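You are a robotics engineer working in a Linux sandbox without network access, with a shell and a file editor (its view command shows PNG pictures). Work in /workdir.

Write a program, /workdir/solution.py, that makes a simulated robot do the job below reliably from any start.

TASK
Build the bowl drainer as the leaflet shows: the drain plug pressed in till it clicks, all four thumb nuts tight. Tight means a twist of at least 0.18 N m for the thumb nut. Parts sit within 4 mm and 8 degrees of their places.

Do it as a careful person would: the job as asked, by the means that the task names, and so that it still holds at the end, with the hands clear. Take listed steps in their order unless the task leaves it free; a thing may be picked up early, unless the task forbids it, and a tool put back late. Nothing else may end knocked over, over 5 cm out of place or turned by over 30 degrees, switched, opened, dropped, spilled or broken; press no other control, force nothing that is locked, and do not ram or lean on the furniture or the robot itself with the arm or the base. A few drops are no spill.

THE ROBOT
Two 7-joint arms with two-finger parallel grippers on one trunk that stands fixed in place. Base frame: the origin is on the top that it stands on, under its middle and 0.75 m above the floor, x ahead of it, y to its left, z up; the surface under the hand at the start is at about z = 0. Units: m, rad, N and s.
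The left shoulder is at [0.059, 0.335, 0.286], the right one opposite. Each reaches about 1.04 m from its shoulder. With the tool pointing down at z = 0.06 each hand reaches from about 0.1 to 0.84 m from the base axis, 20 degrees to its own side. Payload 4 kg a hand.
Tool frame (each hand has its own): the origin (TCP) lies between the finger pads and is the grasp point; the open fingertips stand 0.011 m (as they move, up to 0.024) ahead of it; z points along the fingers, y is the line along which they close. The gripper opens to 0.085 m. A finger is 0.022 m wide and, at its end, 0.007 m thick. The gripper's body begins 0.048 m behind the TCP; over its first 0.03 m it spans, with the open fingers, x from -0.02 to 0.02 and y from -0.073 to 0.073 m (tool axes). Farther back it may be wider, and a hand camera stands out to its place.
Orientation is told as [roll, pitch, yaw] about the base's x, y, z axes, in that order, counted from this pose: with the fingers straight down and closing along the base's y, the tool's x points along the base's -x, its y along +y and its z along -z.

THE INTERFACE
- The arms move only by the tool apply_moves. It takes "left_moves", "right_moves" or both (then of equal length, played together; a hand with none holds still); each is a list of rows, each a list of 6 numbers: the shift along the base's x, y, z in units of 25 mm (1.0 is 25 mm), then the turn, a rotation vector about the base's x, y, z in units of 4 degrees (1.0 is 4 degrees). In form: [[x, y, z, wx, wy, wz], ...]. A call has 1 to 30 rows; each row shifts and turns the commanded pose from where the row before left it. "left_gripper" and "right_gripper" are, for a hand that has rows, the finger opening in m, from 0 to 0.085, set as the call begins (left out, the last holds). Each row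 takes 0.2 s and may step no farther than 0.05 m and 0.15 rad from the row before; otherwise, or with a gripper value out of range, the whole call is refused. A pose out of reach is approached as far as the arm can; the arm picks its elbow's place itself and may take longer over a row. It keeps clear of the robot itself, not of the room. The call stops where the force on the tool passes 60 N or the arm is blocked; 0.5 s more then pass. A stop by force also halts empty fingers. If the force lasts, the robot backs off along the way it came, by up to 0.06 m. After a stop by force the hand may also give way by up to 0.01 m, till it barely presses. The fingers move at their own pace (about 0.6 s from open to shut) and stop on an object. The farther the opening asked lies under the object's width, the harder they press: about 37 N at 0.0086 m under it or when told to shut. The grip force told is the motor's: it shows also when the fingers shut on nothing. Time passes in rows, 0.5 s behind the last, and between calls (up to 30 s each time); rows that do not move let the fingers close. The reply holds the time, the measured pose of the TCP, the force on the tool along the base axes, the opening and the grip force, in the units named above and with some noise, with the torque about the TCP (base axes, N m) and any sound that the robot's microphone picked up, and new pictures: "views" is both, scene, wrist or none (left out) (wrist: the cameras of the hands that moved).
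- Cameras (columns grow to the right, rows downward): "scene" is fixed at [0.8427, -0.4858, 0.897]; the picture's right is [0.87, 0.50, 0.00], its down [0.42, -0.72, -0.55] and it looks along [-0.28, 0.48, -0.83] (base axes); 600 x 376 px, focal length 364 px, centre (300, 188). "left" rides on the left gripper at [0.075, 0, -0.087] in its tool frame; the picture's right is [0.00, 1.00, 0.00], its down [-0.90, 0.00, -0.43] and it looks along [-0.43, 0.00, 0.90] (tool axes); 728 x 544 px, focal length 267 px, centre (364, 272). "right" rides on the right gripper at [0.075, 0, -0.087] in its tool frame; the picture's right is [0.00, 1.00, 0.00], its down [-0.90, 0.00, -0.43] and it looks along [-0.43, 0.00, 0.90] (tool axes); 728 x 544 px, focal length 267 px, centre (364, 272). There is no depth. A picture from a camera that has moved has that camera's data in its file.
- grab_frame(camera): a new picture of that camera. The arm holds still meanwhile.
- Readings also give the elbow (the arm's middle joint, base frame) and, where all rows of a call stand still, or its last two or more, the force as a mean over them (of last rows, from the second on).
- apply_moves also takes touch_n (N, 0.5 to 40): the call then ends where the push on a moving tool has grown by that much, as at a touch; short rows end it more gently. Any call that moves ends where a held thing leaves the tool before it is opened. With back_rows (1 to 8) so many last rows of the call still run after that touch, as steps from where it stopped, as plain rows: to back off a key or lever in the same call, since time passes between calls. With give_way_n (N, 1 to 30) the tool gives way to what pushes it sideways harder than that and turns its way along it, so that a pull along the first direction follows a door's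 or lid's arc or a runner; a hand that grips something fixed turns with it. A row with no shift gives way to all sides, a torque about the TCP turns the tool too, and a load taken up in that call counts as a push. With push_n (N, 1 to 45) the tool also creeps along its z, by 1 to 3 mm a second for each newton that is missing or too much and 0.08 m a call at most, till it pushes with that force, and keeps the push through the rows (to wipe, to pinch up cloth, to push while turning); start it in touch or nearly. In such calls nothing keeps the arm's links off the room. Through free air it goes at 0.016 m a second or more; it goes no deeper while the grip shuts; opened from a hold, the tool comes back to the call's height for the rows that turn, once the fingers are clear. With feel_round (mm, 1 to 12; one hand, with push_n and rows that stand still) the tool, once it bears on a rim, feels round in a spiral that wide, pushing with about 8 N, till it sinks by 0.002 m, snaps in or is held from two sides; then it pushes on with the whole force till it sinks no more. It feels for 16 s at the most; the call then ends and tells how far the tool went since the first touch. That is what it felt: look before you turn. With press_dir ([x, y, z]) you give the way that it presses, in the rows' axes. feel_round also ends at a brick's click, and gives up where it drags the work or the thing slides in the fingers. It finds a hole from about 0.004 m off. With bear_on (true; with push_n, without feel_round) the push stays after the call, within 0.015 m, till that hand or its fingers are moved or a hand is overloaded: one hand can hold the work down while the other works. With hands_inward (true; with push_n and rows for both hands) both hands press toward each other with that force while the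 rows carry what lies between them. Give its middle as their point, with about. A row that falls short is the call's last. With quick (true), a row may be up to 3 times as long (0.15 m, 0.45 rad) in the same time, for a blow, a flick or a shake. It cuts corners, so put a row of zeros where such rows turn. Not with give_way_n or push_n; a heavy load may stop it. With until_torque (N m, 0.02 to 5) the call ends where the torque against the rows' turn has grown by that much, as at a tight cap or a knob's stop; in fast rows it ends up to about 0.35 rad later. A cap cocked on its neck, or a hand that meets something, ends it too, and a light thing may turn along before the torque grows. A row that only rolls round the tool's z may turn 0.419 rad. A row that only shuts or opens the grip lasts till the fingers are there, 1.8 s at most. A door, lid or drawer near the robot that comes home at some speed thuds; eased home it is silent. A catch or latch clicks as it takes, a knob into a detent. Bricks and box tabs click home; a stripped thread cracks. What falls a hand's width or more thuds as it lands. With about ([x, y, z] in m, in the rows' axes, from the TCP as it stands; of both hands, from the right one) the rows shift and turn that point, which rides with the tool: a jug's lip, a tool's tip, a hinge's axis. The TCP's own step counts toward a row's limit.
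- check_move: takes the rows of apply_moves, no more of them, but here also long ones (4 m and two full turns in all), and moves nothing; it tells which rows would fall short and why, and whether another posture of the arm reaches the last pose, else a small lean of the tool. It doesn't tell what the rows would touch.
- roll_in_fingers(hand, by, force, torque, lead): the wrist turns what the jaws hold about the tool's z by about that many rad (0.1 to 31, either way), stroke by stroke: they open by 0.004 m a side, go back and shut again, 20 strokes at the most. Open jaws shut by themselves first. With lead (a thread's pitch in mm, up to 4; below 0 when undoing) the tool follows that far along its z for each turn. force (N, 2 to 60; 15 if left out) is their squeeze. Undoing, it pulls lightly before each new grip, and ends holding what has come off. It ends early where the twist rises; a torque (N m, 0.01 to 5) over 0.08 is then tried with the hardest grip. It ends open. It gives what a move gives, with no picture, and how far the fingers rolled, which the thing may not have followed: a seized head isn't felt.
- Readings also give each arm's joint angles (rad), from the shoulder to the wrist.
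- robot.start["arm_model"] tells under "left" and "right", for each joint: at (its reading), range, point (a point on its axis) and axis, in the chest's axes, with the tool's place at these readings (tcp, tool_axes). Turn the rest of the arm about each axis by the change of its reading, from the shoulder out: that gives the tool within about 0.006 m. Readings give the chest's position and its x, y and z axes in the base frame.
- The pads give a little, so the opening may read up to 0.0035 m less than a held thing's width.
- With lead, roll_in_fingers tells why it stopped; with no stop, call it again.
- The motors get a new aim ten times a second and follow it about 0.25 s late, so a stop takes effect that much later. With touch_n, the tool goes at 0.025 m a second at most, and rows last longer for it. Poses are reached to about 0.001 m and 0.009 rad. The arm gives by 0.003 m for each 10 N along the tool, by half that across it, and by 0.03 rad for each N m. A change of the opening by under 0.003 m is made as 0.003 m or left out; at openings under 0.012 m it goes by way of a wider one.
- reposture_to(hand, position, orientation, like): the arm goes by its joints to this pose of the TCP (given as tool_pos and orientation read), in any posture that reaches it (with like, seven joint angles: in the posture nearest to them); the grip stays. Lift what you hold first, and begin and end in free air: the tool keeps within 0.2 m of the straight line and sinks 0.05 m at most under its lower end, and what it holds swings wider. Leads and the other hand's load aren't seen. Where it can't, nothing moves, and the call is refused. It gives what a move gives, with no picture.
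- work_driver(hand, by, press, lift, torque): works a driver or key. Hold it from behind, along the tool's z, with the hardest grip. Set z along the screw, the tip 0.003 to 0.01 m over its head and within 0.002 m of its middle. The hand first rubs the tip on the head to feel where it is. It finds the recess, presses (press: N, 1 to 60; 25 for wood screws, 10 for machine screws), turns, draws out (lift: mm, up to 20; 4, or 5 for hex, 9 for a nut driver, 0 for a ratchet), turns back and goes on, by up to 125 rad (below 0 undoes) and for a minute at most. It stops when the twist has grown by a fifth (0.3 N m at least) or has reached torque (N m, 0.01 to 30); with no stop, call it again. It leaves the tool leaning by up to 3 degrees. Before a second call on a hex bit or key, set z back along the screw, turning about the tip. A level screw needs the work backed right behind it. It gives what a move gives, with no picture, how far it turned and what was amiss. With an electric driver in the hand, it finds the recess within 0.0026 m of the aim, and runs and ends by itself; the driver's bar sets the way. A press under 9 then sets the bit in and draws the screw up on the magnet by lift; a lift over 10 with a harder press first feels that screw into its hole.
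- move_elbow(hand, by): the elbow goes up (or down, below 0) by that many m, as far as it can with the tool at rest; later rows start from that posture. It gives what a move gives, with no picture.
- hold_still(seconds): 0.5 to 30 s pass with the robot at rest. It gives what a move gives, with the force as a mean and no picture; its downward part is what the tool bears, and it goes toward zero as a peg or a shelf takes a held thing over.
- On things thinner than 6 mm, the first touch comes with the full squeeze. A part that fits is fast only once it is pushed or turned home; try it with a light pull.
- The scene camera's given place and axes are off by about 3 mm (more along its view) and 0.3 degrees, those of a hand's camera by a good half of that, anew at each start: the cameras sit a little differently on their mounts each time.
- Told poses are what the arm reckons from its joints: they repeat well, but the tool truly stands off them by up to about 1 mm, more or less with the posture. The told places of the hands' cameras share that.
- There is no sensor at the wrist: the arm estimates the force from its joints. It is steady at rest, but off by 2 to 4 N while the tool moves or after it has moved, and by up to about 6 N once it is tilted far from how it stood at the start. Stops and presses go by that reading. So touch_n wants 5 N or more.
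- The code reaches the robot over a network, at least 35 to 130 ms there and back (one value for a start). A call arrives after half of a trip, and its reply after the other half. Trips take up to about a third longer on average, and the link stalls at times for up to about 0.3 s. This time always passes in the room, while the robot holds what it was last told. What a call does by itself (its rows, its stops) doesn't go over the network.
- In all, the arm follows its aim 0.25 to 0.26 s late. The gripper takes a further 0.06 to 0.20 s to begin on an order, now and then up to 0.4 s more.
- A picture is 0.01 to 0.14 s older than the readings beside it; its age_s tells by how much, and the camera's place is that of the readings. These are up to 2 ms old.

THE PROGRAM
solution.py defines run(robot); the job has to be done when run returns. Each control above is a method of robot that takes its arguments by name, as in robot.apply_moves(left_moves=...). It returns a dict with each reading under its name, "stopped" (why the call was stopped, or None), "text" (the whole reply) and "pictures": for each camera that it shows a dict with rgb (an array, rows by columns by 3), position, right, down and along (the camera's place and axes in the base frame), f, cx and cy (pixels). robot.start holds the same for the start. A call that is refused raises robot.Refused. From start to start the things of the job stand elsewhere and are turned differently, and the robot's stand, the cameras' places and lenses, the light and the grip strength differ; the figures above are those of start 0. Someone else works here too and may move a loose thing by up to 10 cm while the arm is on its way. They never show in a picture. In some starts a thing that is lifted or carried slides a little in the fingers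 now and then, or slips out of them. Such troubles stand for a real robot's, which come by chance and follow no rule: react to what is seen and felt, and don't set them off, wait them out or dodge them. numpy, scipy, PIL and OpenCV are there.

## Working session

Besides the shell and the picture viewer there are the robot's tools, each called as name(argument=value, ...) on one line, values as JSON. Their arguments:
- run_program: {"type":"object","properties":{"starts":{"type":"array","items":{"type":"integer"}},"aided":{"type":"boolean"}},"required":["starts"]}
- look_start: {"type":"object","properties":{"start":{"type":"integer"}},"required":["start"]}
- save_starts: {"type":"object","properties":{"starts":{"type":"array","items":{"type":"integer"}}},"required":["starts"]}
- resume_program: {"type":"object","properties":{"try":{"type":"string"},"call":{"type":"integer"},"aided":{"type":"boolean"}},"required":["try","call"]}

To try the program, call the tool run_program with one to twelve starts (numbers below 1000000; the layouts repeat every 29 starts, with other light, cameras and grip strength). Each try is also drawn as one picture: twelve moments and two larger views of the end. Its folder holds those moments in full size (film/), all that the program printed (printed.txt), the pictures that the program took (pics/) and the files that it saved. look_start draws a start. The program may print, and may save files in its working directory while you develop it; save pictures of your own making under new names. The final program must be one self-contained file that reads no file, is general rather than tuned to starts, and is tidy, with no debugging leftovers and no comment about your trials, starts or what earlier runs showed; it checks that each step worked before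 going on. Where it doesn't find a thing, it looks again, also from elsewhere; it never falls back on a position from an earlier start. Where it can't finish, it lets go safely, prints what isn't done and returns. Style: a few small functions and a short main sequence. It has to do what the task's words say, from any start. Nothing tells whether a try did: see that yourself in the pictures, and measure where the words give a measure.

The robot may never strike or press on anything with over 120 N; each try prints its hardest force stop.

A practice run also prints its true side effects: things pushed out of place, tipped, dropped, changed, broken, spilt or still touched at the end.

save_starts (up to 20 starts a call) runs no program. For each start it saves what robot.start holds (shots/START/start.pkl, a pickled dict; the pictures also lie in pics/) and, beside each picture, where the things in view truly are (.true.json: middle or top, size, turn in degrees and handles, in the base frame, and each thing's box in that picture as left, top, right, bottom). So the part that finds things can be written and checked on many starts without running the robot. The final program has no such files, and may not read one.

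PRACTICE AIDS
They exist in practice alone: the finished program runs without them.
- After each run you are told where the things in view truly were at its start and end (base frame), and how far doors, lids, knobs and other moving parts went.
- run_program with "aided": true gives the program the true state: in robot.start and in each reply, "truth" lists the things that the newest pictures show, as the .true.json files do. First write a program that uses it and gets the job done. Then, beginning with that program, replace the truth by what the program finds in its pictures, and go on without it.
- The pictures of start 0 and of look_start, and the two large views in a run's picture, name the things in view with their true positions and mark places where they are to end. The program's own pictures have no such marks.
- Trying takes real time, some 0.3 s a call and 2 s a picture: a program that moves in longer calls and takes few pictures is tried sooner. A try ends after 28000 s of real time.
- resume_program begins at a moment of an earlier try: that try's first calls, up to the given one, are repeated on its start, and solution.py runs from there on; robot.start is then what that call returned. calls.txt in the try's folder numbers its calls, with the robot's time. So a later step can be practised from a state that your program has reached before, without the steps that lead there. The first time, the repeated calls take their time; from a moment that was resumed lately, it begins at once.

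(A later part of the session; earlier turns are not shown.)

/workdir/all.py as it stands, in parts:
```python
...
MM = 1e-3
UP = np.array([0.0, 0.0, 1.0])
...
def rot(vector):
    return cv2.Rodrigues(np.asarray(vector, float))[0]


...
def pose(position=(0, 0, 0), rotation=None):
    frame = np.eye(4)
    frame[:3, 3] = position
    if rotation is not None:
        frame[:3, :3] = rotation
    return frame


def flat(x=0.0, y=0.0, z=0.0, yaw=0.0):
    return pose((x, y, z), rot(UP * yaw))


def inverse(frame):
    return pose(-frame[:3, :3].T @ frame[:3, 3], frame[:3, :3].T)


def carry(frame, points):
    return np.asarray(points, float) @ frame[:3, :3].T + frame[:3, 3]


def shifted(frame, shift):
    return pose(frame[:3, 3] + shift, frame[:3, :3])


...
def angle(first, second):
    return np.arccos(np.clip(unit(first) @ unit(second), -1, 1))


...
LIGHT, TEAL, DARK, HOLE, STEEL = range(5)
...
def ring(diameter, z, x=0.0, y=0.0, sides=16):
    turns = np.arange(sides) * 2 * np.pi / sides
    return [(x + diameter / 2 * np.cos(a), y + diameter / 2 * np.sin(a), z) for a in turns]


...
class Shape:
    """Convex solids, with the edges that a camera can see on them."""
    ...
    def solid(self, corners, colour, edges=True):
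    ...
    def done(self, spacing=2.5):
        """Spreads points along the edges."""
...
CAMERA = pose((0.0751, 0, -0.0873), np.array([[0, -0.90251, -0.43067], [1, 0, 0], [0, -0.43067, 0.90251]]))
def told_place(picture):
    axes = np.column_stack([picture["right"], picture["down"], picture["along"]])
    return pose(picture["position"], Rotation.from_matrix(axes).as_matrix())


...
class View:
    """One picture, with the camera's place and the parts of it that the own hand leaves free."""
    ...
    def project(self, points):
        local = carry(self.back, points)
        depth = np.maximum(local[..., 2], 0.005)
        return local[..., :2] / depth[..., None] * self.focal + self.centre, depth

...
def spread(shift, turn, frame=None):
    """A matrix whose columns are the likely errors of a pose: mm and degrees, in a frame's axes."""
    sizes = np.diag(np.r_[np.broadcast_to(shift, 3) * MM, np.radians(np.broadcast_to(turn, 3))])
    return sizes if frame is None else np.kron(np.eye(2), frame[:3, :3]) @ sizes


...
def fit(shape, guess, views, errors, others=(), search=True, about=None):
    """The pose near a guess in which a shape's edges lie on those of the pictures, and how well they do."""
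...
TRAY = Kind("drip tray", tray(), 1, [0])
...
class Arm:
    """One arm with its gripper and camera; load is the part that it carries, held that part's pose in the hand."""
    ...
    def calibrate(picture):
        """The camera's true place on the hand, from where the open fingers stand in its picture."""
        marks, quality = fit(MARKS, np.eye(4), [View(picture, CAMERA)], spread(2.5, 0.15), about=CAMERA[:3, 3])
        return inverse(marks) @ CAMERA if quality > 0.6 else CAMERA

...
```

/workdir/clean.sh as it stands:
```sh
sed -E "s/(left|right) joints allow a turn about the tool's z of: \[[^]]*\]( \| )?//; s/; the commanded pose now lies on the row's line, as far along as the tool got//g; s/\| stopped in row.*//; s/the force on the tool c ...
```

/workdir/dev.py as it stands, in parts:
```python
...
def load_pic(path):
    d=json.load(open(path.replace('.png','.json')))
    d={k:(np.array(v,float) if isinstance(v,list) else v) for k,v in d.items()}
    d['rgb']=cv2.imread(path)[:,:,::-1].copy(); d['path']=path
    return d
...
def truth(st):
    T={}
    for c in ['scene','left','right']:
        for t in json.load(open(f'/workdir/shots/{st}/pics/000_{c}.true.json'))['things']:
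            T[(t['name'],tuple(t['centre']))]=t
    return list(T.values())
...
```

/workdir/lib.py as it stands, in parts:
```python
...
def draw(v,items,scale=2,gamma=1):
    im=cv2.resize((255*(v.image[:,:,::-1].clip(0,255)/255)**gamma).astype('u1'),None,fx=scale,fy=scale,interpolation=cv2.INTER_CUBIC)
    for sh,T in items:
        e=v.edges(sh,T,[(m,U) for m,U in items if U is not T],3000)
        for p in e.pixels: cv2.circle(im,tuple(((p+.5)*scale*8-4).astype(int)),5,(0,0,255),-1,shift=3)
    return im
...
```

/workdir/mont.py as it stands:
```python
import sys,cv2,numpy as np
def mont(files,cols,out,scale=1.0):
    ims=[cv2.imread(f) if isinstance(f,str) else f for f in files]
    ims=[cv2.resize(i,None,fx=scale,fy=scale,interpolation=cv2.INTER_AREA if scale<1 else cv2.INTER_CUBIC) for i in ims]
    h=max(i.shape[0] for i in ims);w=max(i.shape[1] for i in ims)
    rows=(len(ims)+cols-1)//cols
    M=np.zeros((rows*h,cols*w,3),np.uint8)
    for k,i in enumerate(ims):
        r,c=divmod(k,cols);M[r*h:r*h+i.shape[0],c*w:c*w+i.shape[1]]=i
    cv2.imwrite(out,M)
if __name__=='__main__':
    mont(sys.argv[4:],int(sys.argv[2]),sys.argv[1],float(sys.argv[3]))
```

View /workdir/v/a.png

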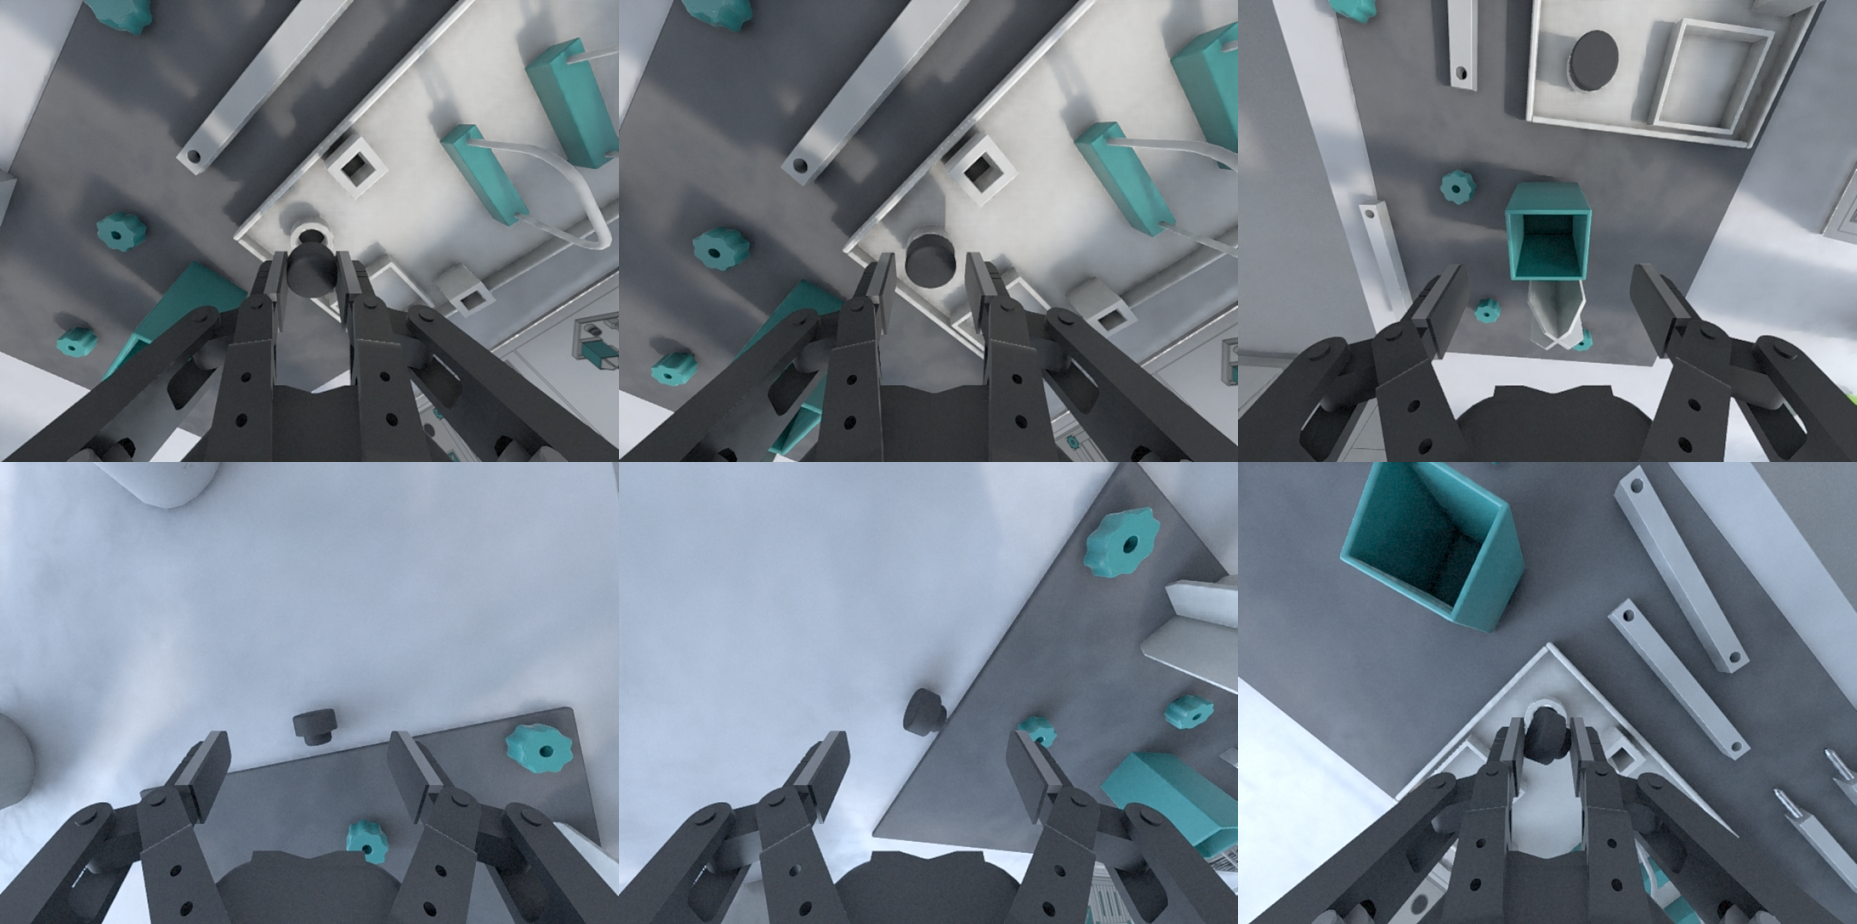

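```bash
cd /workdir; cat > t4.py <<'E'
from lib import *
def crop(f,c,r,s):
    im=cv2.imread(f);x,y=c
    return cv2.resize((255*(im[max(0,y-r):y+r,max(0,x-r):x+r]/255)**.5).astype('u1'),None,fx=s,fy=s,interpolation=cv2.INTER_CUBIC)
A='runs/006_start0/pics/%s.png';B='runs/006_start17/pics/%s.png'
mont([crop(A%'065_left',(367,295),55,5),crop(A%'071_left',(367,305),55,5),crop(A%'072_left',(417,72),55,5),crop(B%'058_right',(370,310),55,5),crop(B%'059_right',(360,293),55,5),crop(B%'064_right',(364,315),55,5)],3,'v/a.png',1)
E
python3 t4.py; python3 - <<'E'
from dev import *
for st in range(29):
    for t in truth(st):
        if t['name']=='drain plug': print(st,t)
E
grep -n "plug" runs/006_start17/printed.txt | cut -c1-250 | head -20; ls runs/006_start17/pics | sed -n 1,200p | grep png | tr '\n' ' '
```

```text
0 {'name': 'drain plug', 'centre': [0.533, 0.378, 0.017], 'size': [0.029, 0.029, 0.021], 'yaw': 3.0, 'tilt': 0, 'foot_top_z': [0.006, 0.027]}
1 {'name': 'drain plug', 'centre': [0.502, 0.39, 0.017], 'size': [0.029, 0.029, 0.021], 'yaw': 90.0, 'tilt': 0, 'foot_top_z': [0.006, 0.027]}
2 {'name': 'drain plug', 'centre': [0.6, 0.347, 0.017], 'size': [0.029, 0.029, 0.021], 'yaw': -19.0, 'tilt': 0, 'foot_top_z': [0.006, 0.027], 'box': [689, 313, 719, 330]}
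3 {'name': 'drain plug', 'centre': [0.388, 0.271, 0.017], 'size': [0.029, 0.029, 0.021], 'yaw': -37.0, 'tilt': 0, 'foot_top_z': [0.006, 0.027], 'box': [692, 201, 723, 221]}
4 {'name': 'drain plug', 'centre': [0.402, 0.276, 0.017], 'size': [0.029, 0.029, 0.021], 'yaw': 48.0, 'tilt': 0, 'foot_top_z': [0.006, 0.027]}
5 {'name': 'drain plug', 'centre': [0.517, 0.417, 0.014], 'size': [0.029, 0.029, 0.021], 'yaw': 26.0, 'tilt': 94, 'foot_top_z': [-0.003, 0.031], 'box': [716, 250, 728, 268]}
6 {'name': 'drain plug', 'centre': [0.709, 0.157, 0.014], 'size': [0.029, 0.029, 0.021], 'yaw': 90.0, 'tilt': 94, 'foot_top_z': [-0.007, 0.035], 'box': [574, 317, 596, 333]}
7 {'name': 'drain plug', 'centre': [0.677, 0.281, 0.017], 'size': [0.029, 0.029, 0.021], 'yaw': -67.0, 'tilt': 0, 'foot_top_z': [0.006, 0.027], 'box': [604, 330, 625, 345]}
8 {'name': 'drain plug', 'centre': [0.368, 0.051, 0.017], 'size': [0.029, 0.029, 0.021], 'yaw': 18.0, 'tilt': 0, 'foot_top_z': [0.006, 0.027], 'box': [631, 147, 663, 170]}
9 {'name': 'drain plug', 'centre': [0.63, 0.23, 0.017], 'size': [0.029, 0.029, 0.021], 'yaw': 98.0, 'tilt': 0, 'foot_top_z': [0.006, 0.027], 'box': [587, 319, 612, 338]}
10 {'name': 'drain plug', 'centre': [0.508, 0.434, 0.017], 'size': [0.029, 0.029, 0.021], 'yaw': -174.0, 'tilt': 0, 'foot_top_z': [0.006, 0.027]}
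11 {'name': 'drain plug', 'centre': [0.431, 0.427, 0.017], 'size': [0.029, 0.029, 0.021], 'yaw': 16.0, 'tilt': 0, 'foot_top_z': [0.006, 0.027]}
12 {'name': 'drain plug', 'centre': [0.332, 0.094, 0.017], 'size': [0.029, 0.029, 0.021], 'yaw': -166.0, 'tilt': 0, 'foot_top_z': [0.006, 0.027], 'box': [611, 175, 639, 197]}
13 {'name': 'drain plug', 'centre': [0.617, 0.33, 0.017], 'size': [0.029, 0.029, 0.021], 'yaw': -18.0, 'tilt': 0, 'foot_top_z': [0.006, 0.027]}
14 {'name': 'drain plug', 'centre': [0.387, 0.187, 0.017], 'size': [0.029, 0.029, 0.021], 'yaw': -79.0, 'tilt': 0, 'foot_top_z': [0.006, 0.027]}
15 {'name': 'drain plug', 'centre': [0.393, 0.321, 0.014], 'size': [0.029, 0.029, 0.021], 'yaw': 159.0, 'tilt': 94, 'foot_top_z': [-0.003, 0.031]}
16 {'name': 'drain plug', 'centre': [0.301, 0.205, 0.017], 'size': [0.029, 0.029, 0.021], 'yaw': 120.0, 'tilt': 0, 'foot_top_z': [0.006, 0.027]}
17 {'name': 'drain plug', 'centre': [0.26, 0.207, 0.014], 'size': [0.029, 0.029, 0.021], 'yaw': 43.0, 'tilt': 94, 'foot_top_z': [-0.003, 0.031]}
18 {'name': 'drain plug', 'centre': [0.706, 0.41, 0.014], 'size': [0.029, 0.029, 0.021], 'yaw': -94.0, 'tilt': 94, 'foot_top_z': [-0.003, 0.031], 'box': [656, 344, 680, 360]}
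19 {'name': 'drain plug', 'centre': [0.521, 0.435, 0.017], 'size': [0.029, 0.029, 0.021], 'yaw': 9.0, 'tilt': 0, 'foot_top_z': [0.006, 0.027]}
20 {'name': 'drain plug', 'centre': [0.704, 0.15, 0.014], 'size': [0.029, 0.029, 0.021], 'yaw': -87.0, 'tilt': 94, 'foot_top_z': [-0.003, 0.031], 'box': [515, 333, 533, 348]}
21 {'name': 'drain plug', 'centre': [0.453, 0.34, 0.017], 'size': [0.029, 0.029, 0.021], 'yaw': 157.0, 'tilt': 0, 'foot_top_z': [0.006, 0.027], 'box': [690, 202, 713, 215]}
22 {'name': 'drain plug', 'centre': [0.554, 0.403, 0.017], 'size': [0.029, 0.029, 0.021], 'yaw': 111.0, 'tilt': 0, 'foot_top_z': [0.006, 0.027]}
23 {'name': 'drain plug', 'centre': [0.274, 0.198, 0.017], 'size': [0.029, 0.029, 0.021], 'yaw': 57.0, 'tilt': 0, 'foot_top_z': [0.006, 0.027]}
24 {'name': 'drain plug', 'centre': [0.419, 0.292, 0.014], 'size': [0.029, 0.029, 0.021], 'yaw': 129.0, 'tilt': 94, 'foot_top_z': [-0.007, 0.035]}
25 {'name': 'drain plug', 'centre': [0.3, 0.184, 0.017], 'size': [0.029, 0.029, 0.021], 'yaw': -89.0, 'tilt': 0, 'foot_top_z': [0.006, 0.027]}
26 {'name': 'drain plug', 'centre': [0.489, 0.429, 0.017], 'size': [0.029, 0.029, 0.021], 'yaw': 13.0, 'tilt': 0, 'foot_top_z': [0.006, 0.027], 'box': [705, 225, 728, 244]}
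27 {'name': 'drain plug', 'centre': [0.209, 0.299, 0.014], 'size': [0.029, 0.029, 0.021], 'yaw': -114.0, 'tilt': 94, 'foot_top_z': [-0.003, 0.031]}
28 {'name': 'drain plug', 'centre': [0.412, 0.252, 0.017], 'size': [0.029, 0.029, 0.021], 'yaw': 127.0, 'tilt': 0, 'foot_top_z': [0.006, 0.027]}
19:   find drain plug [(0.61, 0.4, [258, 210, 16], 171), (0.61, 0.57, [256, 212, 9], 36), (0.54, 0.17, [714, -420, 21], 92), (0.54, 0.2, [762, -463, 21], 92), (0.53, 0.53, [261, 208, 14], 92), (0.52, 0.18, [698, -405, 20], 69), (0.51, 0.27, [448, 207
37:   found drain plug [256.3 212.    9. ]
98:===== drain plug real 393 call 41
99:   plan drain plug 1.83 right 
101:   relocate drain plug q0.46 d[  5.6 -12.4  -1.4] r[-49.2 -25.6   4.1] err [-1.8 -0.  -5.5] tilt 23/94
102:Trying again: the drain plug lies otherwise than it seemed
103:   plan drain plug 0.97 right 
105:   relocate drain plug q0.48 d[-1.2 -1.3 -0.7] r[-2.4  6.3 -0.5] err [-2.1 -1.  -6.4] tilt 26/94
121:   inspect drain plug q0.63 d[-0.7 -0.9  0.7] r[-1.4  2.2 -0.6] err [-1.5  0.9 -4.4] tilt 2/80
000_left.png 000_right.png 000_scene.png 004_right.png 006_right.png 007_right.png 009_right.png 010_right.png 012_right.png 013_right.png 015_right.png 016_right.png 022_right.png 029_right.png 030_right.png 036_right.png 044_right.png 045_right.png 050_right.png 056_right.png 058_right.png 059_right.png 064_right.png 070_right.png 072_right.png 077_right.png 078_right.png 085_right.png 090_left.png 095_left.png 101_left.png 106_right.png 111_right.png 118_right.png 119_right.png 125_right.png 130_right.png 133_right.png 138_right.png 144_right.png 146_right.png 152_right.png 159_right.png 160_right.png 164_right.png 170_right.png 171_right.png 176_right.png 181_right.png 182_right.png 183_right.png 189_right.png 194_right.png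 196_right.png 200_right.png 206_right.png 208_right.png 209_right.png 213_right.png 219_right.png 221_right.png 225_right.png 226_right.png 232_right.png 235_left.png 240_left.png 247_right.png 248_right.png 249_right.png 253_right.png 254_right.png 264_right.png 
```

View /workdir/v/a.png

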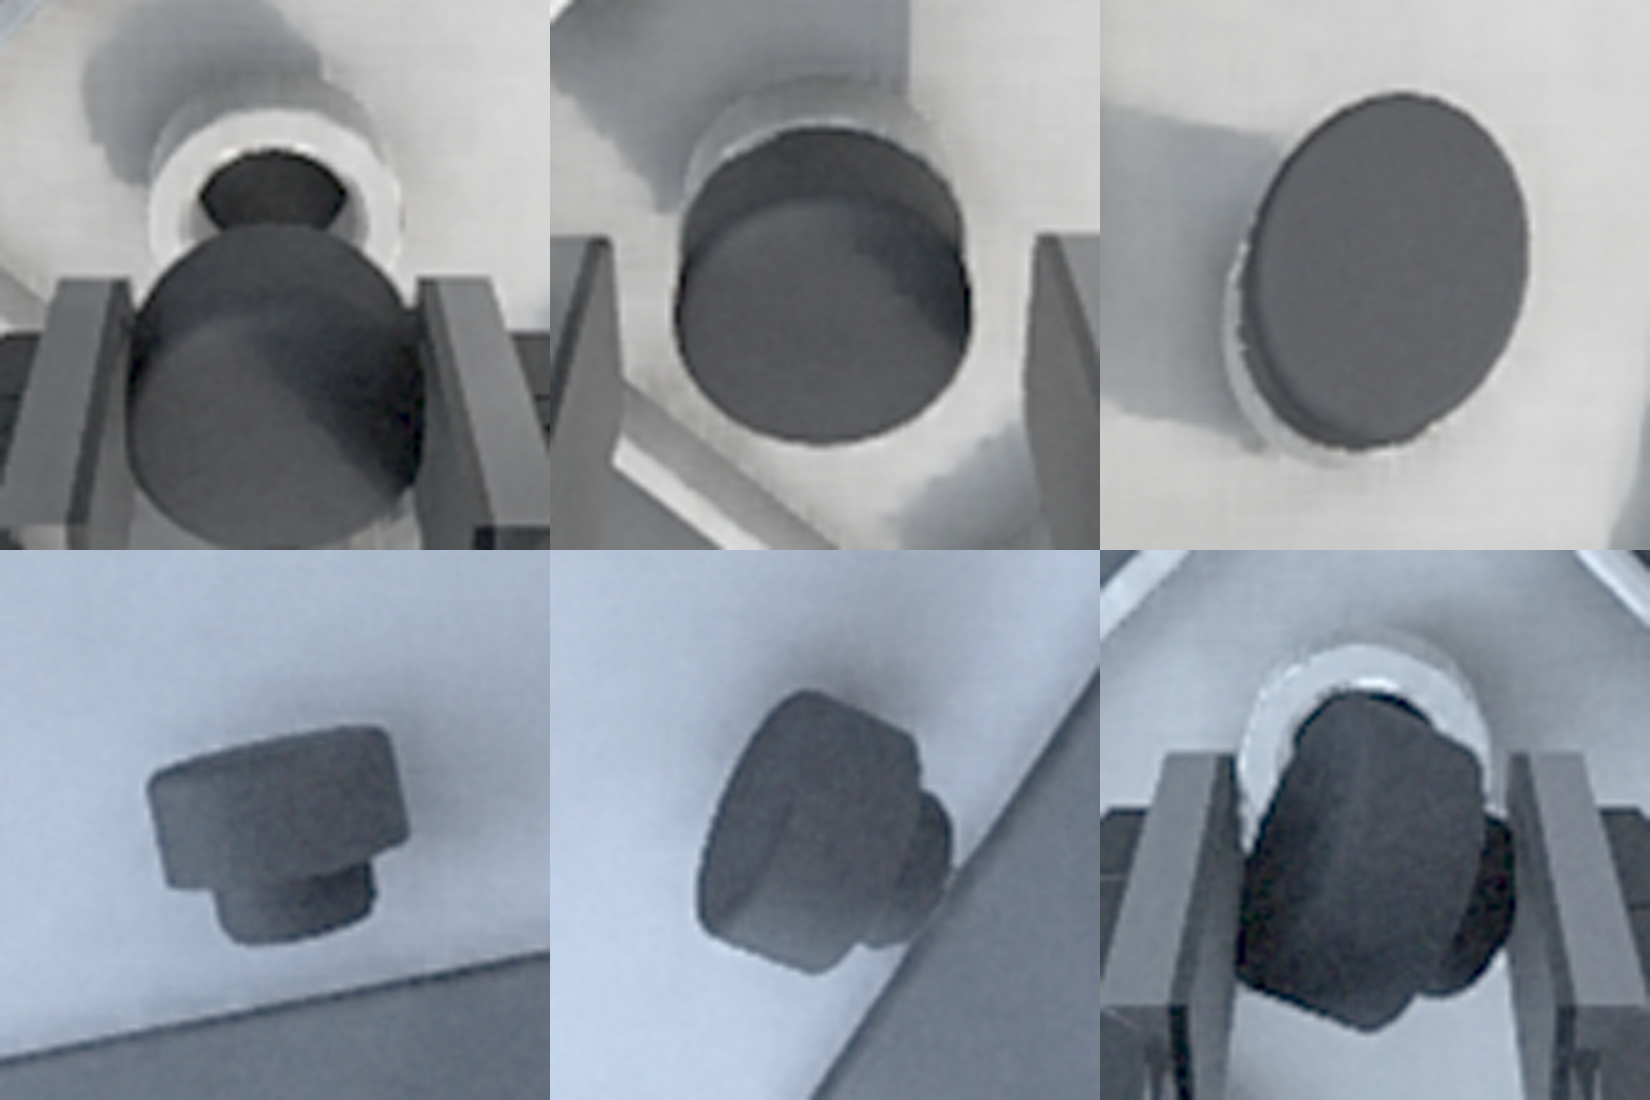

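```bash
cd /workdir; sed -n '/===== drain plug/,/===== spoon/p' runs/006_start0/printed.txt | cut -c1-420; grep -n -i -E "heard|click" runs/006_start*/printed.txt | cut -c1-200; sed -n 45,56p runs/006_start0/calls.txt; cat dims.py | head -60
```

```text
===== drain plug real 389 call 43
   plan drain plug 0.04 left 
#44 t155.5 [0.6+15.2s] apply {'left_moves': 18, 'left_gripper': 0.085, 'views': 'wrist'}  left joints allow a turn about the tool's z of: [4.363, -3.491]
   relocate drain plug q0.63 d[-0.3 -1.  -0.6] r[ 0.1 -0.  -2.7] err [-0.5 -0.8 -2.1] tilt 0/0
#45 t156.9 [0.1+1.4s] apply {'left_moves': 1, 'left_gripper': 0.045}  left joints allow a turn about the tool's z of: [4.363, -3.665]
#46 t160.3 [0.0+3.9s] apply {'left_moves': 14, 'touch_n': 9}  left joints allow a turn about the tool's z of: [4.363, -3.665]
#47 t161.9 [0.0+3.4s] apply {'left_moves': 1, 'left_gripper': 0.02}  left joints allow a turn about the tool's z of: [4.363, -3.665]
#48 t167.0 [0.1+16.3s] apply {'left_moves': 22, 'views': 'wrist'}  left joints allow a turn about the tool's z of: [3.665, -4.189]
   load q0.60 d[-1.2  0.1 -0.1] r[ 0.  -1.8 -0. ] err [-1.   0.5 -2.2] tilt 2/0
   load q0.49 d[-2.3  0.1  0.5] r[-0.1 -5.1 -0. ] err [-1.4  0.8 -2.8] tilt 5/0
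   tray drip tray q0.72 d[ 0.3  0.2 -0. ] r[-0.  -0.  -0.1] err [-0.6 -0.4 -0.3] tilt 0/0
#49 t168.2 [0.5+2.0s] apply {'left_moves': 2}  left joints allow a turn about the tool's z of: [3.665, -4.363]
#50 t170.1 [0.0+4.3s] apply {'left_moves': 6, 'touch_n': 7} stopped in row 6 (left hand): the force on the tool changed by as much as was asked; the commanded pose now lies on the row's line, as far along as the tool got left joints allow a turn about the tool's z of: [3.665, -4.363] | stopped in row 6 (left hand): the force on the tool changed by as much as was asked; the commanded pose now lies on the row's line, a
   lowered d[-0.2 -0.2  3.2] r[0.1 0.  0.2] F [0.4 0.4 0.4] gap 28.4
#51 t171.9 [0.0+6.0s] apply {'left_moves': 6, 'push_n': 32}  left joints allow a turn about the tool's z of: [3.665, -4.363]
   pressed d[ 1.4 -0.6 -1.9] r[-0.1 -0.4  0. ] F [-7.1  3.1 30.1] gap 28.7
#52 t173.7 [0.0+4.0s] apply {'left_moves': 1, 'left_gripper': 0.0395}  left joints allow a turn about the tool's z of: [3.665, -4.363]
#53 t174.9 [0.0+2.5s] apply {'left_moves': 3, 'views': 'wrist'}  left joints allow a turn about the tool's z of: [3.665, -4.363]
   tray drip tray q0.72 d[ 2.1 -1.6  0.1] r[-0.  -0.  -0.3] err [-0.5 -0.9 -0.2] tilt 0/0
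   inspect drain plug q0.79 d[-1.1 -0.1 -0.9] r[-0.2  1.1  0.3] err [-0.6 -1.3 -0.6] tilt 1/0
===== spoon holder real 449 call 53
runs/006_start0/printed.txt:233:#114 t320.7 [0.1+4.7s] apply {'right_moves': 30} stopped in row 10 (right hand): the held thing left the tool; the commanded pose is now the measured one right joints a
45 156.9 s apply_moves
46 160.3 s apply_moves
47 161.9 s apply_moves
48 167.0 s apply_moves
49 168.2 s apply_moves
50 170.1 s apply_moves
51 171.9 s apply_moves
52 173.7 s apply_moves
53 174.9 s apply_moves
54 178.4 s apply_moves
55 179.8 s apply_moves
56 182.2 s apply_moves
import sys
exec(''.join(open(f'/workdir/src/{n}.py').read() for n in('a_geom','b_shape','c_parts','d_view')))
from dev import *
D=dict(floor=3,rim=16,wall=3,tx=320,ty=170,sx0=-141,sx1=71,sy=65,so=24,si=14,sh=30,
 rib0=-86,ribd=50,ribw=5,ribl=28,ribh=11,ribt=4,riby=0,
 fx=123,fy=35,fo=60,fi=54,fh=16,dx=123,dy=-45,do=28,di=18,dh=13,
 hb=12,hw=31,ht=66,hd=3.5,hr=16,hl=72,hx=14,
 hs=52,hh=70,hi=47,
 vw=62,vt=2.4,vh=84,vs=63,vtop=24,vb=54,vl=10,
 lw=13,lb=121,lf=6,lt=11,ls=6,lh=150,
 bl=225,bw=13,bh=12,bhole=7.5,bx=106,by=65,wd=3,ws=22.5,wz=6,
 rl=145,rw=14,rh=13,rhole=7.5,ry=65,
 pd=29,ph=21,pc=10,ps=18,nd=26,ni=22.5,nh=16,nl=6,nb=15,nhole=7)
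def make(name,D):
    d=type('d',(),D);s=Shape()
    if name=='tray':
        s.solid(block(d.tx-1,d.ty-1,0,d.floor),LIGHT,False)
        for k in(-1,1):
            s.solid(block(d.tx,d.wall,0,d.rim,0,k*(d.ty-d.wall)/2),LIGHT)
            s.solid(block(d.wall,d.ty,0,d.rim,k*(d.tx-d.wall)/2,0),LIGHT)
            for x in(d.sx0,d.sx1):
                s.solid(block(d.so,d.so,d.floor,d.sh,x,k*d.sy),LIGHT).outline(rect(d.si,d.si,d.sh,x,k*d.sy),UP,HOLE)
            w=(d.fo-d.fi)/2
            s.solid(block(d.fo,w,d.floor,d.fh,d.fx,d.fy+k*(d.fo-w)/2),LIGHT).solid(block(w,d.fo,d.floor,d.fh,d.fx+k*(d.fo-w)/2,d.fy),LIGHT)
        for k in range(3): s.solid(rect(d.ribw,d.ribl,d.floor,d.rib0+k*d.ribd,d.riby)+rect(d.ribt,d.ribl+d.ribt-d.ribw,d.ribh,d.rib0+k*d.ribd,d.riby),LIGHT)
        s.solid(ring(d.do,d.floor,d.dx,d.dy)+ring(d.do,d.dh,d.dx,d.dy),LIGHT).outline(ring(d.di,d.dh,d.dx,d.dy),UP,HOLE)
    if name=='hoop':
        s.solid(block(d.hx,d.hl,0,d.hb),TEAL)
        arc=[(0,d.hw-d.hr+d.hr*np.cos(a),d.ht-d.hr+d.hr*np.sin(a)) for a in np.linspace(0,np.pi/2,4)]
        half=[(0,d.hw,d.hb)]+arc
        s.wire(half+[(0,-y,z) for _,y,z in half[::-1]],d.hd,(1,0,0),LIGHT)
    if name=='holder':
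        s.solid(block(d.hs,d.hs,0,d.hh),TEAL).outline(rect(d.hi,d.hi,d.hh),UP,TEAL)
    if name=='divider':
        for a in(np.pi/4,-np.pi/4):
            s.solid(carry(flat(yaw=a),rect(d.vb,d.vt,0)+block(d.vw,d.vt,d.vl,d.vs)+rect(d.vtop,d.vt,d.vh)),LIGHT)
    if name=='leg':
        s.solid(rect(d.lt,d.lt,0)+block(d.lw,d.lw,d.lf,d.lb),LIGHT).wire([(0,0,d.lb),(0,0,d.lh)],d.ls,(1,0,0),STEEL)
    if name=='shelf':
        for k in(-1,1):
            s.solid(block(d.bl,d.bw,0,d.bh,0,k*d.by),LIGHT).bore(d.bhole,0,d.bh,d.bx,k*d.by).bore(d.bhole,0,d.bh,-d.bx,k*d.by)
        for k in range(-4,5): s.wire([(k*d.ws,-59,d.wz),(k*d.ws,59,d.wz)],d.wd,(1,0,0),LIGHT)
    if name=='rail':
        s.solid(block(d.rw,d.rl,0,d.rh),LIGHT).bore(d.rhole,0,d.rh,0,d.ry).bore(d.rhole,0,d.rh,0,-d.ry)
    if name=='plug':
        s.solid(ring(d.pd,d.pc)+ring(d.pd,d.ph),DARK).solid(ring(d.ps,0)+ring(d.ps,d.pc),DARK)
    if name=='nut':
        s.solid(ring(d.nd,d.nl,sides=8)+ring(d.nd,d.nh,sides=8),TEAL).solid(ring(d.nb,0)+ring(d.nb,d.nl),TEAL).bore(d.nhole,0,d.nh)
    return s.done()
keys=dict(tray='floor rim wall tx ty sx0 sx1 sy so si rib0 ribd ribw ribl ribh ribt riby fx fy fo fi fh dx dy do di dh sh',hoop='hb hw ht hd hr hl hx',holder='hs hh hi',divider='vw vt vh vs vtop vb vl',leg='lw lb lf lt ls',shelf='bl bw bh bhole bx by wd ws wz',rail='rl rw rh rhole ry',plug='pd ph pc',nut='nd nh nl nhole')
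r=np.radians
def legp(x,y): return pose((x,y-.077,.0125),rot([-np.pi/2,0,0]))
things=[['tray',flat(.462,0,.006,r(90))]]+[['hoop',flat(.417,y,.006,r(a))] for y,a in((.205,86),(.255,90),(.305,94))]+[['leg',legp(*p)] for p in((.572,-.333),(.622,-.333),(.594,-.128),(.642,-.128))]+[['shelf',flat(.452,-.31,.006,r(92))],['rail',flat(.594,.07,.006,r(178))],['rail',flat(.678,.309,.006,r(183))],['holder',flat(.527,.23,.006,r(96))],['divider',flat(.513,.298,.006,r(8))],['plug',flat(.533,.378,.006)],['nut',flat(.663,.099,.006,r(-57))],['nut',flat(.581,.35,.006,r(109))]]
CAM=pose((.075,0,-.087),np.array([[0,1,0],[-.9025,0,-.4307],[-.4307,0,.9025]]).T)
mounts={'left':[np.eye(4)],'right':[np.eye(4)]}
views=[]
for f in sorted(glob.glob('/workdir/runs/005_start0/pics/0*.png')):
    n=int(f.split('/')[-1][:3]);side=f.split('_')[-1][:-4]
    if side=='scene' or n in(0,9,29,30,32):continue
    p=load_pic(f);v=View(p);v=View(p,v.told@inverse(CAM),.085,mounts[side]);v.side=side;v.n=n;views.append(v)
```

```bash
cd /workdir; grep -E "^#(50|51|114) " runs/006_start0/printed.txt; echo; sed -n '/===== drain plug/,/===== spoon/p' runs/006_start17/printed.txt | sh clean.sh | cut -c1-250; grep -c "" runs/006_start0/printed.txt; grep -o -i -E "(heard|sound)[^|]*" runs/*/printed.txt | sort | uniq -c
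```

```text
#50 t170.1 [0.0+4.3s] apply {'left_moves': 6, 'touch_n': 7} stopped in row 6 (left hand): the force on the tool changed by as much as was asked; the commanded pose now lies on the row's line, as far along as the tool got left joints allow a turn about the tool's z of: [3.665, -4.363] | stopped in row 6 (left hand): the force on the tool changed by as much as was asked; the commanded pose now lies on the row's line, as far along as the tool got
#51 t171.9 [0.0+6.0s] apply {'left_moves': 6, 'push_n': 32}  left joints allow a turn about the tool's z of: [3.665, -4.363]
#114 t320.7 [0.1+4.7s] apply {'right_moves': 30} stopped in row 10 (right hand): the held thing left the tool; the commanded pose is now the measured one right joints allow a turn about the tool's z of: [2.094, -5.411] | heard: thud | stopped in row 10 (right hand): the held thing left the tool; the commanded pose is now the measured one

===== drain plug real 393 call 41
   plan drain plug 1.83 right 
   relocate drain plug q0.46 d[  5.6 -12.4  -1.4] r[-49.2 -25.6   4.1] err [-1.8 -0.  -5.5] tilt 23/94
Trying again: the drain plug lies otherwise than it seemed
   plan drain plug 0.97 right 
   relocate drain plug q0.48 d[-1.2 -1.3 -0.7] r[-2.4  6.3 -0.5] err [-2.1 -1.  -6.4] tilt 26/94
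#45 t150.8 [0.0+1.7s] {right: 5, touch_n: 9}  
   load q0.45 d[ 0.4 -0.8 -0.2] r[ 0.1 -1.3 -0.1] err [-2.1  0.8 -5.7] tilt 1/79
   tray drip tray q0.72 d[-0.4  0.6  0.3] r[ 0.1 -0.  -0. ] err [0.7 1.  0.1] tilt 0/0
#49 t160.6 [0.0+3.1s] {right: 6, touch_n: 7}  
   lowered d[ 0.2 -0.1 -0.1] r[ 0.1 -0.   0.2] F [ 0.3 -1.3  5.6] gap 27.5
#50 t162.4 [0.0+5.2s] {right: 6, push_n: 32}  
   pressed d[ 0.7 -0.4 -2.2] r[-0.2  0.5 -0.2] F [-6.2 -7.9 32.7] gap 27.2
   tray drip tray q0.80 d[ 0.1 -0.   0.2] r[ 0.   0.  -0.1] err [-0.1  1.   0.2] tilt 0/0
   inspect drain plug q0.63 d[-0.7 -0.9  0.7] r[-1.4  2.2 -0.6] err [-1.5  0.9 -4.4] tilt 2/80
===== spoon holder real 461 call 52
521
      1 runs/006_start0/printed.txt:heard: thud 
```

```bash
cd /workdir; cat >> lib.py <<'E'
_mounts={}
def run_view(run,name,gap=.085):
    side=name.split('_')[1]
    if (run,side) not in _mounts: _mounts[run,side]=Arm.calibrate(load_pic(f'/workdir/runs/{run}/pics/000_{side}.png'))
    p=load_pic(f'/workdir/runs/{run}/pics/{name}.png');tool=told_place(p)@inverse(CAMERA)
    return View(p,tool@_mounts[run,side],tool,gap)
def zoom(v,items,point,r=55,scale=5,gamma=.55):
    im=draw(v,items,scale,gamma);x,y=(v.project(np.array(point))[0]*scale).astype(int);R=r*scale
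    return cv2.copyMakeBorder(im,R,R,R,R,cv2.BORDER_CONSTANT)[y:y+2*R,x:x+2*R]
E
cat runs/006_start0/pics/065_left.json; ls runs/006_start0/pics | grep png | tr '\n' ' '
cat > t4.py <<'E'
from lib import *
def mk(d0,d1,c,s,s0): return Shape().solid(ring(d0,c)+ring(d1,21),DARK).solid(ring(s0,0)+ring(s,c),DARK).done()
V=[run_view('006_start17',n) for n in('058_right','059_right')]
best=[]
for yaw in (43,43+90,43+180,43+270):
    rest=pose(rotation=rot(Y*np.radians(94)));sh=mk(29,27.4,9,19,19)
    g=flat(.26,.207,.0143,np.radians(yaw))@shifted(rest,-carry(rest,sh.middle))
    P,q=fit(sh,g,V,spread((2,2,.5),(1,1,10)));print(yaw,q,carry(P,sh.middle)/MM,np.degrees(angle(P[:3,2],UP)));best.append((q,P))
P=max(best,key=lambda b:b[0])[1]
res=[]
for a in itertools.product((28.6,29.4),(26.5,27.4,28.6),(8,9,10),(17.5,18.5,19.5),(0,1.5)):
    sh=mk(*a[:4],a[3]-a[4]);Q,q=fit(sh,P,V,spread((1,1,.5),(1,1,2)),search=False);res.append((round(q,3),a,Q))
res.sort(key=lambda r:-r[0])
for r in res[:10]: print(r[:2],carry(r[2],sh.middle)/MM,np.degrees(angle(r[2][:3,2],UP)))
a=res[0][1];sh=mk(*a[:4],a[3]-a[4]);Q=res[0][2]
mont([zoom(v,[(sh,Q)],carry(Q,sh.middle),40,8) for v in V],2,'v/a.png')
E
python3 t4.py
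```

```text
{"position": [0.5602, 0.07, 0.1616], "right": [-0.7011, -0.713, -0.0019], "down": [-0.6438, 0.6319, 0.4315], "along": [-0.3064, 0.3038, -0.9021], "f": 266.8, "cx": 364.0, "cy": 272.0, "age_s": 0.03}000_left.png 000_right.png 000_scene.png 006_right.png 007_right.png 009_right.png 010_right.png 012_right.png 017_left.png 018_left.png 020_left.png 021_left.png 027_left.png 033_left.png 035_left.png 040_left.png 046_left.png 048_left.png 053_left.png 059_left.png 060_left.png 065_left.png 071_left.png 072_left.png 077_left.png 079_left.png 086_left.png 087_left.png 092_left.png 098_left.png 099_left.png 105_left.png 111_left.png 113_left.png 119_left.png 125_left.png 127_right.png 132_right.png 138_right.png 139_right.png 144_right.png 146_right.png 151_right.png 152_right.png 159_right.png 165_right.png 166_right.png 172_right.png 177_right.png 183_right.png 189_right.png 190_right.png 195_right.png 200_right.png 204_left.png 208_left.png 214_left.png 215_left.png 220_left.png 221_left.png 222_left.png 228_left.png 233_left.png 234_left.png 239_left.png 247_left.png 249_left.png 253_left.png 254_left.png 258_left.png 268_left.png 270_left.png 271_left.png 275_left.png 276_left.png 282_left.png 284_left.png 285_left.png 286_left.png 287_left.png 288_left.png 289_left.png 290_left.png 291_left.png 292_left.png 293_left.png 294_left.png 299_left.png 300_left.png 306_left.png 43 0.35834616496985716 [258.06940597 208.21604136  13.43473556] 91.19411718580628
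133 0.6142450906719072 [260.94596082 207.06388777  13.78679982] 92.79664713544916
223 0.2861143105171 [261.82910442 207.06077979  14.22650988] 95.3043275773916
313 0.2571564978481756 [260.90529219 207.04348943  13.6969816 ] 94.87010123749948
(np.float64(0.708), (28.6, 28.6, 8, 18.5, 1.5)) [260.61781971 207.11519357  13.28166639] 94.65245171660598
(np.float64(0.703), (28.6, 28.6, 8, 17.5, 1.5)) [260.67787084 207.17937184  13.38483766] 94.58138965896107
(np.float64(0.703), (29.4, 27.4, 8, 18.5, 1.5)) [260.50831678 207.22568344  13.26660813] 94.80707609559525
(np.float64(0.703), (29.4, 28.6, 8, 18.5, 1.5)) [260.55575738 207.04158704  13.03770183] 94.87916770689361
(np.float64(0.694), (28.6, 27.4, 8, 18.5, 1.5)) [260.57002961 207.2945293   13.5072301 ] 94.54288870502286
(np.float64(0.691), (29.4, 27.4, 8, 17.5, 1.5)) [260.57844766 207.29584045  13.39329469] 94.74231975187227
(np.float64(0.691), (29.4, 28.6, 8, 17.5, 1.5)) [260.6185221  207.09787633  13.14000279] 94.81649538925731
(np.float64(0.687), (28.6, 27.4, 8, 17.5, 1.5)) [260.64109689 207.38237087  13.65667778] 94.47150093663198
(np.float64(0.687), (28.6, 28.6, 8, 17.5, 0)) [260.6170055  207.14018181  13.31766927] 94.70576116279172
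(np.float64(0.687), (29.4, 27.4, 8, 17.5, 0)) [260.49580929 207.23721284  13.25592874] 94.8567291448233
```

View /workdir/v/a.png

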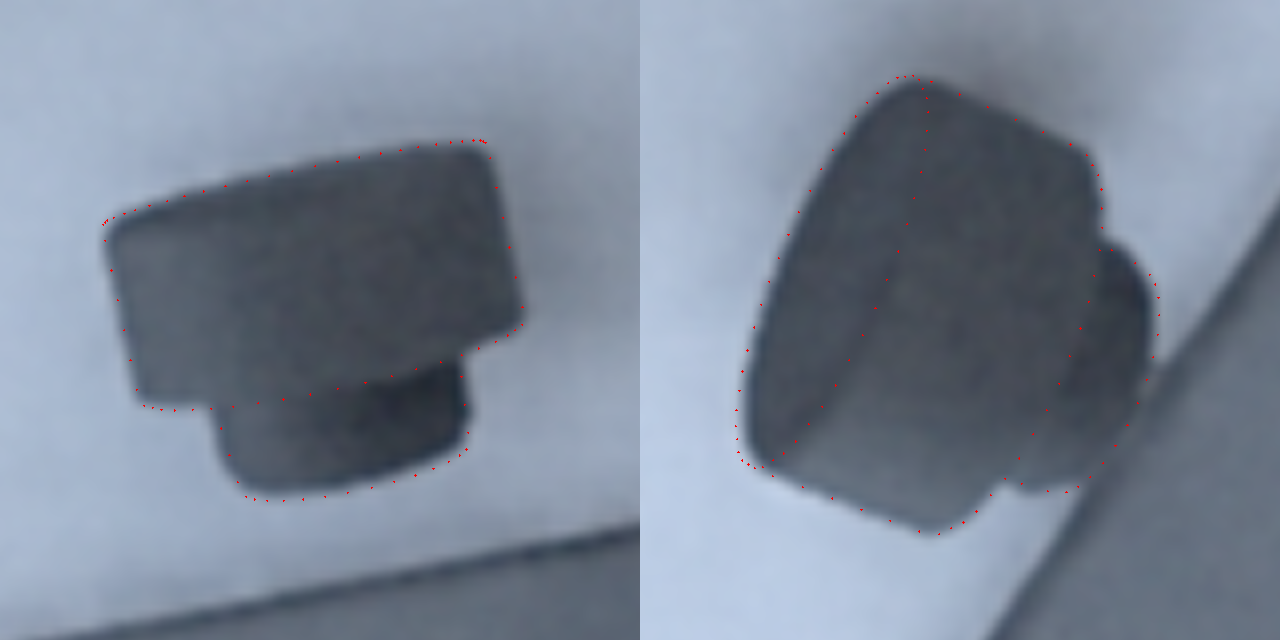

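```bash
cd /workdir; cat > t4.py <<'E'
from lib import *
sh=Shape().solid(ring(29,8)+ring(27.4,20.7),DARK).solid(ring(16.6,0.2)+ring(18.6,2.5)+ring(18.6,8),DARK).done()
R='006_start0'
V=[run_view(R,'071_left',.0395),run_view(R,'072_left'),run_view(R,'077_left',.0516)]
T0=flat(.4645,-.001,.006,np.radians(89.7))
T,q=fit(TRAY.shape,T0,V,spread((3,3,.5),(.15,.15,.6)),[(sh,T0@flat(.123,-.046,.012))]);print(q,T[:3,3]/MM)
P,q=fit(sh,T@flat(.123,-.046,.012),V,spread((1.5,1.5,2),2));print(q,(inverse(T)@P)[:3,3]/MM,np.degrees(angle(P[:3,2],UP)))
ims=[zoom(v,[(sh,P),(TRAY.shape,T)],carry(P,sh.middle),40,7) for v in V]
V2=[run_view(R,'065_left',.0284),run_view(R,'059_left',.026),run_view(R,'060_left')]
T2,q=fit(TRAY.shape,flat(.4622,0,.006,np.radians(90)),V2,spread((3,3,.5),(.15,.15,.6)));print(q,T2[:3,3]/MM)
ims+=[zoom(v,[(TRAY.shape,T2)],carry(T2,(.123,-.046,.015)),40,7) for v in V2]
mont(ims,3,'v/a.png')
E
python3 t4.py
```

```text
0.5963688369878116 [463.68531404  -1.38717224   5.75503311]
0.7817085723586943 [122.64565175 -44.80194554  11.3436835 ] 1.6282171387086872
0.587237023860906 [ 4.61440695e+02 -2.29832962e-01  5.83322785e+00]
```

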